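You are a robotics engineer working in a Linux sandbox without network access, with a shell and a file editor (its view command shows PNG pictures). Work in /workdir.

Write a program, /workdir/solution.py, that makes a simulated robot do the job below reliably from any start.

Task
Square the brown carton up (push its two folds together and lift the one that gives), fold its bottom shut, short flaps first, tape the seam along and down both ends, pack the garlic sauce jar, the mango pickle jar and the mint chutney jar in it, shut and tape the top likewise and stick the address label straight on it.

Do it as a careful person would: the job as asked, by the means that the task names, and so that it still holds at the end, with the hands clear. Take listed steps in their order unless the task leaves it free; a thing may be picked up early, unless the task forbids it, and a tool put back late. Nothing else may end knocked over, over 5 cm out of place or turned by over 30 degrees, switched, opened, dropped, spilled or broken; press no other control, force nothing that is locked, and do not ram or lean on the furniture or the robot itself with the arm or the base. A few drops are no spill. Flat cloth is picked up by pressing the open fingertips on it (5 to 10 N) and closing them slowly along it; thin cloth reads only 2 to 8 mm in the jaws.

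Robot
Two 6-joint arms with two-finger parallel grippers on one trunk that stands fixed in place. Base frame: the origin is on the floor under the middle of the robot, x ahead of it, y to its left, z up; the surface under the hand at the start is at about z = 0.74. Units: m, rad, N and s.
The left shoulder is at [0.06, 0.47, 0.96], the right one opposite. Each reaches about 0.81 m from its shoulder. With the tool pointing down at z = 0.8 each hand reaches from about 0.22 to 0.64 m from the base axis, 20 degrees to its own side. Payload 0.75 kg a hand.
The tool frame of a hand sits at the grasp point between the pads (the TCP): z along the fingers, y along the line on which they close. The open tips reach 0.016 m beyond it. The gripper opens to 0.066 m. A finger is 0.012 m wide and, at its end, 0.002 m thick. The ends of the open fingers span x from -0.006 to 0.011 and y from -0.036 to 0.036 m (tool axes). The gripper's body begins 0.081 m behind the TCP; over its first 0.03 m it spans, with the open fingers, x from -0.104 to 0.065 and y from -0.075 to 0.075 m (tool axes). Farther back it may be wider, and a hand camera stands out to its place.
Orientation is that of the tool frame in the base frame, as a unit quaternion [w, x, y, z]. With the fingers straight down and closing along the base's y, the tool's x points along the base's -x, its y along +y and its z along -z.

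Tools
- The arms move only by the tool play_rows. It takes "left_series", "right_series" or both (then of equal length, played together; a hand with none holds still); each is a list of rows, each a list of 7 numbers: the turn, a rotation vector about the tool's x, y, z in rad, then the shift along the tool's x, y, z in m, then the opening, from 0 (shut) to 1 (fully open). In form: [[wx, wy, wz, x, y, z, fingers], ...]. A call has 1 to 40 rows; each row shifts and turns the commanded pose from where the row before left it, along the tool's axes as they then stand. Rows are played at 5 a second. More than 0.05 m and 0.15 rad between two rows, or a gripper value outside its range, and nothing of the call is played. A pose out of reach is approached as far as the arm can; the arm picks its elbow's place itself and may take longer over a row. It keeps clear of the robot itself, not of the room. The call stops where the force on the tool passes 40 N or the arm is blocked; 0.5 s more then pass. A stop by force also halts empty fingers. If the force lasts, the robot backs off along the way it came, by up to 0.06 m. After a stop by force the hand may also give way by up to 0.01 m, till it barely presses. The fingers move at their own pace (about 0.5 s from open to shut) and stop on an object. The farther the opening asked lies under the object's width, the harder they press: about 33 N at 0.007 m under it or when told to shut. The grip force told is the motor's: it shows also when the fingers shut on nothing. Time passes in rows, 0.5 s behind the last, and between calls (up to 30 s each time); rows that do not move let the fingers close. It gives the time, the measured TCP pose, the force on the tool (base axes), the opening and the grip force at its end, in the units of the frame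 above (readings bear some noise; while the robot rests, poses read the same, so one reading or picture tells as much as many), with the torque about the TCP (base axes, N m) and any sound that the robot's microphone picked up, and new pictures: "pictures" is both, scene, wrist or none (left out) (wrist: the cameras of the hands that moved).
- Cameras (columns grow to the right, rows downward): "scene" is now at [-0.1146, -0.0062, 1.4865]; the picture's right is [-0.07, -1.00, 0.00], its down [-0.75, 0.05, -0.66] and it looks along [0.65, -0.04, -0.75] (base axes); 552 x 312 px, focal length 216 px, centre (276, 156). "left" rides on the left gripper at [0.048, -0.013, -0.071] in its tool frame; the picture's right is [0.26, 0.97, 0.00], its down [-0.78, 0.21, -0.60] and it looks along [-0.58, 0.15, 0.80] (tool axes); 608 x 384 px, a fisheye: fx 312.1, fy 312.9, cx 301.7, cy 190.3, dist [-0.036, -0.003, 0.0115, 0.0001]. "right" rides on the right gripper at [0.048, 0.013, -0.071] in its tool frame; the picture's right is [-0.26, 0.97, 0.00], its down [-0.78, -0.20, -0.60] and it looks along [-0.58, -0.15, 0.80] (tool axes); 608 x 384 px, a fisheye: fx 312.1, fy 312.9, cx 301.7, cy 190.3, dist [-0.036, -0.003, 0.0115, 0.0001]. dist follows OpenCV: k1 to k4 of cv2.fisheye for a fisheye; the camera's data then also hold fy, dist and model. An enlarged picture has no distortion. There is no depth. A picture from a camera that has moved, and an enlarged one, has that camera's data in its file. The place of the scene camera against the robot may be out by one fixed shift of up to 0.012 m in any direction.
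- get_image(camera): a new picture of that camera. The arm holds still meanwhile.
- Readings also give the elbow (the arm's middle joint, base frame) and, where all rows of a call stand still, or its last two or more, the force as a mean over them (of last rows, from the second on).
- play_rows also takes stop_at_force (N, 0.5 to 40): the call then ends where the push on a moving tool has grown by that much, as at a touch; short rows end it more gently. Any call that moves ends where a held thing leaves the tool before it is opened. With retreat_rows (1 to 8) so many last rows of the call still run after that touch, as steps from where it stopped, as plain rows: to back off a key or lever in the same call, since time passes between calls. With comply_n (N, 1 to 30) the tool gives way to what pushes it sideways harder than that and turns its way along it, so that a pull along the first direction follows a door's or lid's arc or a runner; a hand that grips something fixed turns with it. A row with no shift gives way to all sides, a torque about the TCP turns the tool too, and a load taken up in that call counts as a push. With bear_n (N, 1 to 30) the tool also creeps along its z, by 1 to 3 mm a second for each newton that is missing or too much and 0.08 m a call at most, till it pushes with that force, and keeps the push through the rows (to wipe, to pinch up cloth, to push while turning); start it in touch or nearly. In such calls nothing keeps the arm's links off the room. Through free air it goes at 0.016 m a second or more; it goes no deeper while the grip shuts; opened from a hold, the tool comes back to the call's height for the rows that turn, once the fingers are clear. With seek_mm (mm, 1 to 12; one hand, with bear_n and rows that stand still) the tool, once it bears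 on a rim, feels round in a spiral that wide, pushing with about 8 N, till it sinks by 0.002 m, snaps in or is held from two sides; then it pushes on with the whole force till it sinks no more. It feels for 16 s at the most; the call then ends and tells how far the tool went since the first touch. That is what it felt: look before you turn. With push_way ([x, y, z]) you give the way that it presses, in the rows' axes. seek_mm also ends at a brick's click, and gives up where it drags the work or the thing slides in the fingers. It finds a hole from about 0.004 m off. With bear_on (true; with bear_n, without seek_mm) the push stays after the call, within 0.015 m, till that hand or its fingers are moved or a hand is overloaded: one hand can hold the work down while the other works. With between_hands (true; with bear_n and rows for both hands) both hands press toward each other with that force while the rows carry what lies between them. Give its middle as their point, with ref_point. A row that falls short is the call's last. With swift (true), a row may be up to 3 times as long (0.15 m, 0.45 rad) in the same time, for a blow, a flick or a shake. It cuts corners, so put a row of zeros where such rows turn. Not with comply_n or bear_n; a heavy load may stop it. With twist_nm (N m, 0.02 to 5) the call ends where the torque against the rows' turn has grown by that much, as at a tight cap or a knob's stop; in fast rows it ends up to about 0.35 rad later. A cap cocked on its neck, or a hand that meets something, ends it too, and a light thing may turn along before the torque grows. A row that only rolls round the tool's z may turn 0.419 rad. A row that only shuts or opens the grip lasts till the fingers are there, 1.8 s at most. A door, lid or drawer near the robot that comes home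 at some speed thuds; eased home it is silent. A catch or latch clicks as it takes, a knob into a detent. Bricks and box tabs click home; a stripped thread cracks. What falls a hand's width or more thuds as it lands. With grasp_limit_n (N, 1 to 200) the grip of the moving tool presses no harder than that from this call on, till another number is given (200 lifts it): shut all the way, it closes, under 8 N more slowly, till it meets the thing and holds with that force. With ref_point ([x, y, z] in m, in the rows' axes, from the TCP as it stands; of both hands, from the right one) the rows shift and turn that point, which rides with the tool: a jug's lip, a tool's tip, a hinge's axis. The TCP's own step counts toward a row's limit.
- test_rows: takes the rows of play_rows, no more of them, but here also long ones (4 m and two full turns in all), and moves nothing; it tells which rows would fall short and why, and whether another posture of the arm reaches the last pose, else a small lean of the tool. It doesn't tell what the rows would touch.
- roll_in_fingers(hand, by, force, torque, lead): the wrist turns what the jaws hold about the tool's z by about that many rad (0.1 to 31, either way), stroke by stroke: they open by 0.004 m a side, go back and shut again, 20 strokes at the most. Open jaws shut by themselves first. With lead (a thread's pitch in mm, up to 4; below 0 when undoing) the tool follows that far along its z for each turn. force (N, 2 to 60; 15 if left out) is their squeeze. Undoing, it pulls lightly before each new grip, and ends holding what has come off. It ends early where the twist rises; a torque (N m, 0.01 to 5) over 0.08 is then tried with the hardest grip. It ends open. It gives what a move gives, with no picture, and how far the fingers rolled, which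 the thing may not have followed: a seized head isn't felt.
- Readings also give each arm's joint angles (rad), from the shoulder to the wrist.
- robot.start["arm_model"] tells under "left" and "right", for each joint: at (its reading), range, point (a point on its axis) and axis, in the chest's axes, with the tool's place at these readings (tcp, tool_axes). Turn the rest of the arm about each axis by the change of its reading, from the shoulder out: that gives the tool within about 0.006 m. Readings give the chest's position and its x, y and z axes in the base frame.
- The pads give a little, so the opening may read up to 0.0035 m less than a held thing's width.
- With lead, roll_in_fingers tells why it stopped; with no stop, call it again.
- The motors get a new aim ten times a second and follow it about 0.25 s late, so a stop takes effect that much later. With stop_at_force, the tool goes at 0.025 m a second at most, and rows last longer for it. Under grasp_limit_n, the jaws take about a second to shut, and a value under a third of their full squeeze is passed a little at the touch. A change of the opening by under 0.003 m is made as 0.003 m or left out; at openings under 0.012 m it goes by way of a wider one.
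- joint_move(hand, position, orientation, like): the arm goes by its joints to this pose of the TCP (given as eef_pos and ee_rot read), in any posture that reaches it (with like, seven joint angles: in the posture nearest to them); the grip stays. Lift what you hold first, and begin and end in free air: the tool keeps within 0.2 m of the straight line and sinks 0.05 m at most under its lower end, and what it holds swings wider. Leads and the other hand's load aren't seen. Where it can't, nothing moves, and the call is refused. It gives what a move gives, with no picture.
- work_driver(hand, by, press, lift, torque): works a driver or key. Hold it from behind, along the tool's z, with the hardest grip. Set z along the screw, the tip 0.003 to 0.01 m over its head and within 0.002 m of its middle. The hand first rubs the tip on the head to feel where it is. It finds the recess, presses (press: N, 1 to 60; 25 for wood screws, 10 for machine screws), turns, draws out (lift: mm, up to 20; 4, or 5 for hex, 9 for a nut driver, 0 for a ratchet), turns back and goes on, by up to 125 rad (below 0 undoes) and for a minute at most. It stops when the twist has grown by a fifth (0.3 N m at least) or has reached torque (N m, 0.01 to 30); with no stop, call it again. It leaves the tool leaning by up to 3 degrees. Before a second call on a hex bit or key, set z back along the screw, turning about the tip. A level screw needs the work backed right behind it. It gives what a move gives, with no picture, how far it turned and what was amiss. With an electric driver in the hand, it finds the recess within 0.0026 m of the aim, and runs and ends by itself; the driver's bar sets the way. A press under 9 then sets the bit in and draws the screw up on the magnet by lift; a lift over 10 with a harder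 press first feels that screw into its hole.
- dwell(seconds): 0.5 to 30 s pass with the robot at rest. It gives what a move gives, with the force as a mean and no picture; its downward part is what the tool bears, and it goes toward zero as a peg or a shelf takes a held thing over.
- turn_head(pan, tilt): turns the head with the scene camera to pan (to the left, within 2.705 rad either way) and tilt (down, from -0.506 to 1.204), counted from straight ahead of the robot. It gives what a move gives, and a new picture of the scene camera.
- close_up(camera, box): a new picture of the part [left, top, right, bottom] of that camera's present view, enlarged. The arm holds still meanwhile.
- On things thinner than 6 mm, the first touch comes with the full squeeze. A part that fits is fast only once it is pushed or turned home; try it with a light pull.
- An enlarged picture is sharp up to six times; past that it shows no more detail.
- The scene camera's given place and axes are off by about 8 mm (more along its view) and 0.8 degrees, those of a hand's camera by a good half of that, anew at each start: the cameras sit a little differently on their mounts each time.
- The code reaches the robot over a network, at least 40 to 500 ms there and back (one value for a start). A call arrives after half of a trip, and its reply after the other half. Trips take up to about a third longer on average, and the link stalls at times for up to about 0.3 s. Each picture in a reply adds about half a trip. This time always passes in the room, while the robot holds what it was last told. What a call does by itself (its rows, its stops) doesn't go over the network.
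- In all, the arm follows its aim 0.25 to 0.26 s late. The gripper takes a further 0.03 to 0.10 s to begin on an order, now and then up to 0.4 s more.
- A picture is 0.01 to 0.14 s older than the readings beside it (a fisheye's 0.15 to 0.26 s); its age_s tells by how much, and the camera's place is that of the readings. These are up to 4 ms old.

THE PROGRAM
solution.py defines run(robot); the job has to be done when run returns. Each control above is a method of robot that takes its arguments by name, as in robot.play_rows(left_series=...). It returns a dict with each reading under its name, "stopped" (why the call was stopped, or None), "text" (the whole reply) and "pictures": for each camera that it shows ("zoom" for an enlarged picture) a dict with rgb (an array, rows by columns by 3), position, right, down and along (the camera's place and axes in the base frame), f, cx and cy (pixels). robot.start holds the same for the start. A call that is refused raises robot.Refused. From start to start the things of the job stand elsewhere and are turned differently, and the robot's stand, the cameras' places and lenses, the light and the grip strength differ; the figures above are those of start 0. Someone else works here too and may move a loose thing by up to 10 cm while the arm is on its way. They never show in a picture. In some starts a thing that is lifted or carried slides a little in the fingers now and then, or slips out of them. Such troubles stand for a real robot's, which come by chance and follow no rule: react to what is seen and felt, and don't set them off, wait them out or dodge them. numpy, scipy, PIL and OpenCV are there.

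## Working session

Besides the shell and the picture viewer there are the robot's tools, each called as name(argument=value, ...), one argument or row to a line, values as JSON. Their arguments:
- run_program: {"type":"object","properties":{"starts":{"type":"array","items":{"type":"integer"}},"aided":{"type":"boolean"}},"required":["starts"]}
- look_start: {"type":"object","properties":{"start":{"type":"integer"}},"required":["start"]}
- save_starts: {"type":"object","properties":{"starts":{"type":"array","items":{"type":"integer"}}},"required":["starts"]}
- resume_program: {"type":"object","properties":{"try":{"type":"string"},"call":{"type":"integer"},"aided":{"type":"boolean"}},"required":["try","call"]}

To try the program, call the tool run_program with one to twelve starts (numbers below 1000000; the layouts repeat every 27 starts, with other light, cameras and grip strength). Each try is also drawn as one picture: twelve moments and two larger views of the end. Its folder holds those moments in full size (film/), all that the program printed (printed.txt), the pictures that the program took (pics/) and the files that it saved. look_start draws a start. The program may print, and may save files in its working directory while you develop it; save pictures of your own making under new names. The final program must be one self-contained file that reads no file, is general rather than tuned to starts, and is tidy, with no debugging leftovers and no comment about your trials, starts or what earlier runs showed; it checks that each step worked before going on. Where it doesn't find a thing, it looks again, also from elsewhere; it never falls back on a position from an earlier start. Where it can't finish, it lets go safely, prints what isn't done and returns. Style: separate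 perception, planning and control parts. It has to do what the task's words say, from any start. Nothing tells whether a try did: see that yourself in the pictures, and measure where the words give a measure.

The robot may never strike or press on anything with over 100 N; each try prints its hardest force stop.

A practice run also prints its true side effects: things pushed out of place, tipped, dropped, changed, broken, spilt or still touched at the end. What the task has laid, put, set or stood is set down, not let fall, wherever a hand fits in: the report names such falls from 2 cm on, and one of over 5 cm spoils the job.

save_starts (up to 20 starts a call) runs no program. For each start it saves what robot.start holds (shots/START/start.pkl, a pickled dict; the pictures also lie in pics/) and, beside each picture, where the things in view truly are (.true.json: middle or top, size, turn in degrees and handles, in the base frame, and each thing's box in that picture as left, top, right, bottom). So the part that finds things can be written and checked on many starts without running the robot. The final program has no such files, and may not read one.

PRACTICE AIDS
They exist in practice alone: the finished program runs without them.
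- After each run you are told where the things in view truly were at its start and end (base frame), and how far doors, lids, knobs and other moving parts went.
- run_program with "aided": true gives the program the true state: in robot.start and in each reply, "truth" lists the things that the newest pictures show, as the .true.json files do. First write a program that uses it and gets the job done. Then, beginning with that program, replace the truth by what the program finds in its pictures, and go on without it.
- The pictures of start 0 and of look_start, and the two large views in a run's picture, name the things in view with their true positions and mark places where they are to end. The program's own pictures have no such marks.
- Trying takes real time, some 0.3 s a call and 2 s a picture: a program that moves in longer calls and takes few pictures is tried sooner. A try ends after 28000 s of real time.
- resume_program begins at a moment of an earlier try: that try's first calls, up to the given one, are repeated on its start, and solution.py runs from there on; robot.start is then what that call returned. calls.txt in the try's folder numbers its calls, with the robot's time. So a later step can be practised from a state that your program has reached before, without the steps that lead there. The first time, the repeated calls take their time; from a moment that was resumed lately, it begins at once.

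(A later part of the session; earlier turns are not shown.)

```bash
cd /workdir && ls && wc -l src/*.py dev.py fake.py
```

```text
__pycache__
dev.py
fake.py
film.sh
last.sh
lib.py
mont.py
pics
runs
shots
solution.py
src
start0
tmp
  187 src/a_geometry.py
  229 src/b_control.py
  133 src/c_space.py
  481 src/d_plan.py
  386 src/e_see.py
  256 src/f_job.py
  197 dev.py
   52 fake.py
 1921 total
```

```bash
cd /workdir && cat src/a_geometry.py src/b_control.py
```

```text
import itertools
import re

import cv2
import numpy as np
from scipy.optimize import least_squares
from scipy.spatial.transform import Rotation

# ======================================================================
# Geometry
# ======================================================================

X, Y, Z = np.eye(3)
HANDS = ("left", "right")


class Trouble(Exception):
    """A step could not be done."""


def unit(v):
    v = np.asarray(v, float)
    return v / np.linalg.norm(v)


def level(v):
    """The horizontal unit vector under v."""
    return unit([v[0], v[1], 0.0])


def rot(axis, degrees):
    return Rotation.from_rotvec(unit(axis) * np.radians(degrees)).as_matrix()


def rot_exp(v):
    return Rotation.from_rotvec(np.asarray(v, float)).as_matrix()


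def rot_log(R):
    return Rotation.from_matrix(R).as_rotvec()


def heading(degrees):
    return rot(Z, degrees) @ X


def yaw_of(v):
    return float(np.degrees(np.arctan2(v[1], v[0])))


def pose(p, R):
    T = np.eye(4)
    T[:3, :3], T[:3, 3] = R, p
    return T


def axes(z, y=None, x=None):
    """Tool axes with the fingers along z, and y or x as near as can be to the one given."""
    z = unit(z)
    if y is None:
        y = np.cross(z, x)
    y = np.asarray(y, float)
    y = unit(y - z * (y @ z))
    return np.column_stack([np.cross(y, z), y, z])


def lean(toward, degrees):
    """A finger direction that points down and, by this angle, toward a level direction."""
    t = np.radians(degrees)
    return np.asarray(toward) * np.sin(t) - Z * np.cos(t)


def put(spot, point, R):
    """The tool pose with axes R that brings a spot of the tool to a point of the room."""
    return pose(np.asarray(point) - R @ np.asarray(spot, float), R)


def apply(T, p):
    return np.asarray(p, float) @ T[:3, :3].T + T[:3, 3]


def shifted(T, d):
    return pose(T[:3, 3] + d, T[:3, :3])


def turned(T, R, about):
    return pose(about + R @ (T[:3, 3] - about), R @ T[:3, :3])


def blend(A, B, t):
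    turn = rot_log(A[:3, :3].T @ B[:3, :3])
    return pose(A[:3, 3] + (B[:3, 3] - A[:3, 3]) * t, A[:3, :3] @ rot_exp(turn * t))


def apart(A, B):
    """Distance and angle between two poses."""
    return np.linalg.norm(B[:3, 3] - A[:3, 3]), np.linalg.norm(rot_log(A[:3, :3].T @ B[:3, :3]))


# ======================================================================
# Arm model
# ======================================================================

SHOULDER = {"left": np.array([0.06, 0.47, 0.96]), "right": np.array([0.06, -0.47, 0.96])}
MIRROR = {"left": -1.0, "right": 1.0}
UPPER_ARM, FOREARM, HAND_LENGTH, ELBOW_SET = 0.3059, 0.300, 0.1997, np.arctan2(0.06, 0.3)
JOINT_LOW = np.array([-3.054, -1.815, 0.035, -3.054, -1.8326, -3.054])
JOINT_HIGH = np.array([3.054, 1.2217, 3.106, 3.054, 2.199, 3.054])
JOINT_STIFFNESS = np.array([300.0, 350.0, 380.0, 90.0, 90.0, 15.0])
JAW = 0.066
TIP = 0.016


def _rz(a):
    c, s = np.cos(a), np.sin(a)
    return np.array([[c, -s, 0], [s, c, 0], [0, 0, 1]])


def _ry(a):
    c, s = np.cos(a), np.sin(a)
    return np.array([[c, 0, s], [0, 1, 0], [-s, 0, c]])


def links(hand, q):
    """Elbow, wrist and tool pose at the joint angles q."""
    m = MIRROR[hand]
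    waist = _rz(m * q[0])
    elbow = SHOULDER[hand] + waist @ _ry(q[1] + ELBOW_SET)[:, 2] * UPPER_ARM
    fore = waist @ _ry(q[1] + q[2])
    wrist = elbow + fore[:, 2] * FOREARM
    R = fore @ _rz(m * q[3]) @ _ry(q[4]) @ _rz(m * q[5])
    return elbow, wrist, pose(wrist + R[:, 2] * HAND_LENGTH, R)


def forward(hand, q):
    return links(hand, q)[2]


def postures(hand, T):
    """The joint angles that reach a pose: wrist bent forward first, then backward."""
    m = MIRROR[hand]
    d = T[:3, 3] - T[:3, 2] * HAND_LENGTH - SHOULDER[hand]
    reach = np.linalg.norm(d)
    if not 0.12 < reach < UPPER_ARM + FOREARM - 0.002:
        return []
    waist, pitch = np.arctan2(d[1], d[0]), np.arctan2(np.hypot(d[0], d[1]), d[2])
    upper = pitch - np.arccos((UPPER_ARM**2 + reach**2 - FOREARM**2) / (2 * UPPER_ARM * reach))
    fore = pitch + np.arccos((FOREARM**2 + reach**2 - UPPER_ARM**2) / (2 * FOREARM * reach))
    M = (_rz(waist) @ _ry(fore)).T @ T[:3, :3]
    return [np.array([m * waist, upper - ELBOW_SET, fore - upper + ELBOW_SET,
                      m * np.arctan2(s * M[1, 2], s * M[0, 2]), s * np.arccos(np.clip(M[2, 2], -1, 1)),
                      m * np.arctan2(s * M[2, 1], -s * M[2, 0])]) for s in (1, -1)]


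def inverse(hand, T, near):
    """The joint angles for a pose that follow on from the angles near, or None."""
    found = postures(hand, T)
    for q in found:
        q[[3, 5]] += 2 * np.pi * np.round((near - q)[[3, 5]] / (2 * np.pi))
    return min(found, key=lambda q: np.abs(q - near).sum(), default=None)


def within_limits(q, margin=0.09):
    return q is not None and (q > JOINT_LOW + margin).all() and (q < JOINT_HIGH - margin).all()


def joint_lag(hand, q):
    """How far the soft joints rest from their command: the sag, and half the friction band."""
    m = MIRROR[hand]
    elbow, wrist, T = links(hand, q)
    out = _rz(m * q[0])[:, 0]
    upper, fore, tool = (elbow - SHOULDER[hand]) @ out, (wrist - elbow) @ out, T[:3, 2] @ out
    frame = _rz(m * q[0]) @ _ry(q[1] + q[2])
    weight = np.cross(T[:3, 2], -Z)
    sag = [0.0, 2 + 66 * upper + 42 * fore + 4 * tool, 4.0,
           6 * m * weight @ frame[:, 2], 6 * weight @ (frame @ _rz(m * q[3]))[:, 1], 0.0]
    band = [3.0, 10.4 + 28 * upper + 15.7 * fore, 7.5, 3.3, 4.6, 3.4]
    return np.array(sag) * 1e-3, np.array(band) * 1e-3


def jacobian(hand, q, spot=(0, 0, 0)):
    """How a spot of the tool shifts (first three rows) and the tool turns with each joint."""
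    T, columns = forward(hand, q), []
    for d in np.eye(6) * 1e-5:
        U = forward(hand, q + d)
        columns.append(np.r_[apply(U, spot) - apply(T, spot), rot_log(U[:3, :3] @ T[:3, :3].T)])
    return np.column_stack(columns) / 1e-5
from a_geometry import *

# ======================================================================
# Control
# ======================================================================

ROW_SHIFT, ROW_TURN, ROWS_PER_CALL = 0.049, 0.147, 40


class Arm:
    """What one arm has been told, where it is meant to be, its joints' zero errors and the state of their friction."""

    def __init__(self, hand):
        self.hand = hand
        self.command = None
        self.aim = None
        self.way = np.zeros(6)
        self.trim = np.zeros(6)
        self.zero = np.zeros(6)
        self.opening = 1.0
        self.burden = None

    def command_for(self, q):
        """The pose to command so that the joints come to rest at q."""
        self.way = np.clip(self.way + (q - self.aim) / 0.002, -1, 1)
        self.aim = q
        sag, band = joint_lag(self.hand, q)
        if self.burden:
            weight, spot = self.burden
            sag -= weight * jacobian(self.hand, q, spot)[2] / JOINT_STIFFNESS
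        wanted = q - self.zero - sag + self.way * band - self.trim
        return forward(self.hand, np.clip(wanted, JOINT_LOW + 0.005, JOINT_HIGH - 0.005))


class Arms:
    """Moves both arms along joint paths and makes up for their sag and friction."""

    def __init__(self, robot):
        self.robot = robot
        self.reading = robot.start
        self.arm = {h: Arm(h) for h in HANDS}
        self.halted = None
        self.heard = []
        for h in HANDS:
            self.arm[h].opening = min(1.0, self.gap(h) / JAW)
            self.anchor(h)

    # ---- readings

    def take(self, reply):
        if "left_eef_pos" in reply:
            self.reading = reply
        for sounds in re.findall(r"heard: (.*)", reply["text"]):
            self.heard += sounds.split(", ")
        return reply

    def read_joints(self, hand):
        return np.array(self.reading[hand + "_joint angles"])[[0, 1, 3, 4, 5, 6]]

    def read_pose(self, hand):
        w, x, y, z = self.reading[hand + "_ee_rot"]
        return pose(self.reading[hand + "_eef_pos"], Rotation.from_quat([x, y, z, w]).as_matrix())

    def joints(self, hand):
        return self.read_joints(hand) + self.arm[hand].zero

    def pose(self, hand):
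        return forward(hand, self.joints(hand))

    def set_zero(self, hand, zero):
        arm = self.arm[hand]
        arm.aim, arm.zero = arm.aim + zero - arm.zero, zero

    def aim(self, hand):
        return forward(hand, self.arm[hand].aim)

    def miss(self, hand):
        """From where the tool is meant to be to where it is."""
        return self.pose(hand)[:3, 3] - self.aim(hand)[:3, 3]

    def gap(self, hand):
        return self.reading[hand + "_finger_gap"]

    # ---- motion

    def anchor(self, hand):
        """Make the arm's commanded pose known again by sending it to where it is."""
        T = self.read_pose(hand)
        self._send(hand, T, self.read_joints(hand))
        self._restart(hand, T)

    def _send(self, hand, T, q):
        x, y, z, w = Rotation.from_matrix(T[:3, :3]).as_quat()
        try:
            return not self.take(self.robot.joint_move(hand=hand, position=T[:3, 3].tolist(), orientation=[w, x, y, z],
                                                       like=np.insert(q, 2, 0.0).tolist()))["stopped"]
        except self.robot.Refused:
            return False

    def _restart(self, hand, command):
        arm = self.arm[hand]
        arm.command, arm.aim, arm.way = command, self.joints(hand), np.zeros(6)

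    def play(self, paths, loose=True, **options):
        """Play lists of (joint angles, opening), one for each moving hand. False if the arms were halted.

        With loose, the fingers are not meant to hold anything, so it is no halt when something leaves them."""
        rows, steps_of_rows = {h: [] for h in paths}, []
        for i in range(max(map(len, paths.values()))):
            steps = {h: path[min(i, len(path) - 1)] for h, path in paths.items()}
            goals = {h: self.arm[h].command_for(q) for h, (q, _) in steps.items()}
            spans = [apart(self.arm[h].command, T) for h, T in goals.items()]
            parts = int(max(max(d / ROW_SHIFT, a / ROW_TURN) for d, a in spans)) + 1
            steps_of_rows += [i] * parts
            for h, goal in goals.items():
                arm = self.arm[h]
                arm.opening = float(np.clip(steps[h][1], 0, 1))
                for k in range(parts):
                    T = blend(arm.command, goal, 1 / (parts - k))
                    D = np.linalg.inv(arm.command) @ T
                    rows[h].append([*rot_log(D[:3, :3]).tolist(), *D[:3, 3].tolist(), arm.opening])
                    arm.command = T
        self.halted = None
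        for i in range(0, len(steps_of_rows), ROWS_PER_CALL):
            series = {h + "_series": r[i:i + ROWS_PER_CALL] for h, r in rows.items()}
            reply = self.take(self.robot.play_rows(**series, **options))
            if reply["stopped"] or "out of reach" in reply["text"]:
                self.halted = reply["stopped"] or "out of reach"
                for h in paths:
                    self.anchor(h)
                row = re.search(r"row (\d+)", self.halted)
                if loose and row and "left the tool" in self.halted:
                    step = steps_of_rows[min(i + int(row[1]), len(steps_of_rows) - 1)]
                    return self.play({h: path[min(step, len(path) - 1):] for h, path in paths.items()}, **options)
                return False
        return True

    def solve(self, hand, poses):
        """The joint path through these poses from the arm's present aim."""
        q, path = self.arm[hand].aim, []
        for T in poses:
            q = inverse(hand, T, q)
            if not within_limits(q, 0.0):
                raise Trouble(f"the {hand} hand cannot reach {T[:3, 3].round(3)}")
            path.append(q)
        return path

    def bearing(self, hand, poses, forces, spot=(0, 0, TIP)):
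        """The poses to lead the soft arm through so that a spot of the tool, stopped at the poses given, presses with these forces."""
        forces = np.broadcast_to(forces, (len(poses), 3))
        return [forward(hand, q + force @ jacobian(hand, q, spot)[:3] / JOINT_STIFFNESS) for q, force in zip(self.solve(hand, poses), forces)]

    def follow(self, left=None, right=None, grips=None, **options):
        """Lead the hands through lists of poses, a row for each; grips holds an opening or a list of them."""
        paths = {}
        for h, poses in zip(HANDS, (left, right)):
            grip = (grips or {}).get(h)
            if poses is None and grip is None:
                continue
            qs = self.solve(h, poses) if poses is not None else [self.arm[h].aim]
            grip = self.arm[h].opening if grip is None else grip
            paths[h] = list(zip(qs, np.broadcast_to(grip, len(qs))))
        return self.play(paths, **options)

    def move(self, left=None, right=None, speed=0.2, grips=None, **options):
        """Move the hands along straight lines, so that they arrive together."""
        goals = {h: [T] for h, T in zip(HANDS, (left, right)) if T is not None}
        return self.trace(**goals, speed=speed, grips=grips, **options)

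    def trace(self, left=None, right=None, speed=0.2, grips=None, **options):
        """Lead the hands through lists of poses of equal length, on straight lines between them; grips may hold such lists too."""
        ways = {h: [self.aim(h)] + list(poses) for h, poses in zip(HANDS, (left, right)) if poses is not None}
        lines, marks = {h: [] for h in ways}, [0]
        for i in range(len(next(iter(ways.values()))) - 1):
            spans = [apart(w[i], w[i + 1]) for w in ways.values()]
            n = int(max(max(d * 5 / speed, a / 0.13) for d, a in spans)) + 1
            for h, w in ways.items():
                lines[h] += [blend(w[i], w[i + 1], (k + 1) / n) for k in range(n)]
            marks.append(marks[-1] + n)
        grips = {h: g if np.isscalar(g) else np.interp(np.arange(marks[-1]) + 1, marks, [self.arm[h].opening, *g])
                 for h, g in (grips or {}).items()}
        return self.follow(**lines, grips=grips, **options)

    def swing(self, left=None, right=None, grips=None):
        """Move the arms by their joints, through lists of joint angles."""
        paths = {}
        for h, stops in zip(HANDS, (left, right)):
            if stops is None:
                continue
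            q, path = self.arm[h].aim, []
            self.arm[h].trim = np.zeros(6)
            for goal in stops:
                samples = [forward(h, q + (goal - q) * t) for t in np.linspace(0, 1, 11)]
                pace = max(max(d / 0.04, a / 0.13) for d, a in map(apart, samples, samples[1:])) * 10
                n = int(max(pace, np.abs(goal - q).max() / 0.2)) + 1
                path += [q + (goal - q) * (i + 1) / n for i in range(n)]
                q = goal
            paths[h] = [(q, (grips or {}).get(h, self.arm[h].opening)) for q in path]
        return self.play(paths)

    def grip(self, left=None, right=None, **options):
        wanted = {h: g for h, g in zip(HANDS, (left, right)) if g is not None}
        return self.play({h: [(self.arm[h].aim, g)] for h, g in wanted.items()}, **options)

    def settle(self, hand, back=0.01 * Z, within=0.0015, along=None, tries=4):
        """Bring a hand in free air to its aim: learn what it misses by, draw back and come again."""
        arm, goal = self.arm[hand], self.aim(hand)
        for _ in range(tries):
            miss = self.miss(hand)
            if (np.linalg.norm(miss) if along is None else abs(miss @ along)) < within:
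                return True
            arm.trim += 0.7 * (self.joints(hand) - arm.aim)
            self.follow(**{hand: [shifted(goal, back * k) for k in (1, 0.4, 0)]})
        return False

    def insist(self, goals, ways, most=0.02, rounds=2):
        """Lead hands that work against something past their goals, along these ways, by as much as they have stayed behind."""
        lead = dict.fromkeys(goals, 0.0)
        for _ in range(rounds):
            for h, T in goals.items():
                lead[h] = float(np.clip(lead[h] + (T[:3, 3] - self.pose(h)[:3, 3]) @ ways[h], 0, most))
            self.move(**{h: shifted(T, lead[h] * ways[h]) for h, T in goals.items()}, speed=0.05)
        return lead

    def rest(self, *hands):
        """Let hands stay where they are, held by their joints' friction and pressing on nothing."""
        for h in hands:
            self.arm[h].aim, self.arm[h].way = self.joints(h), np.zeros(6)
        self.play({h: [(self.arm[h].aim, self.arm[h].opening)] for h in hands})
```

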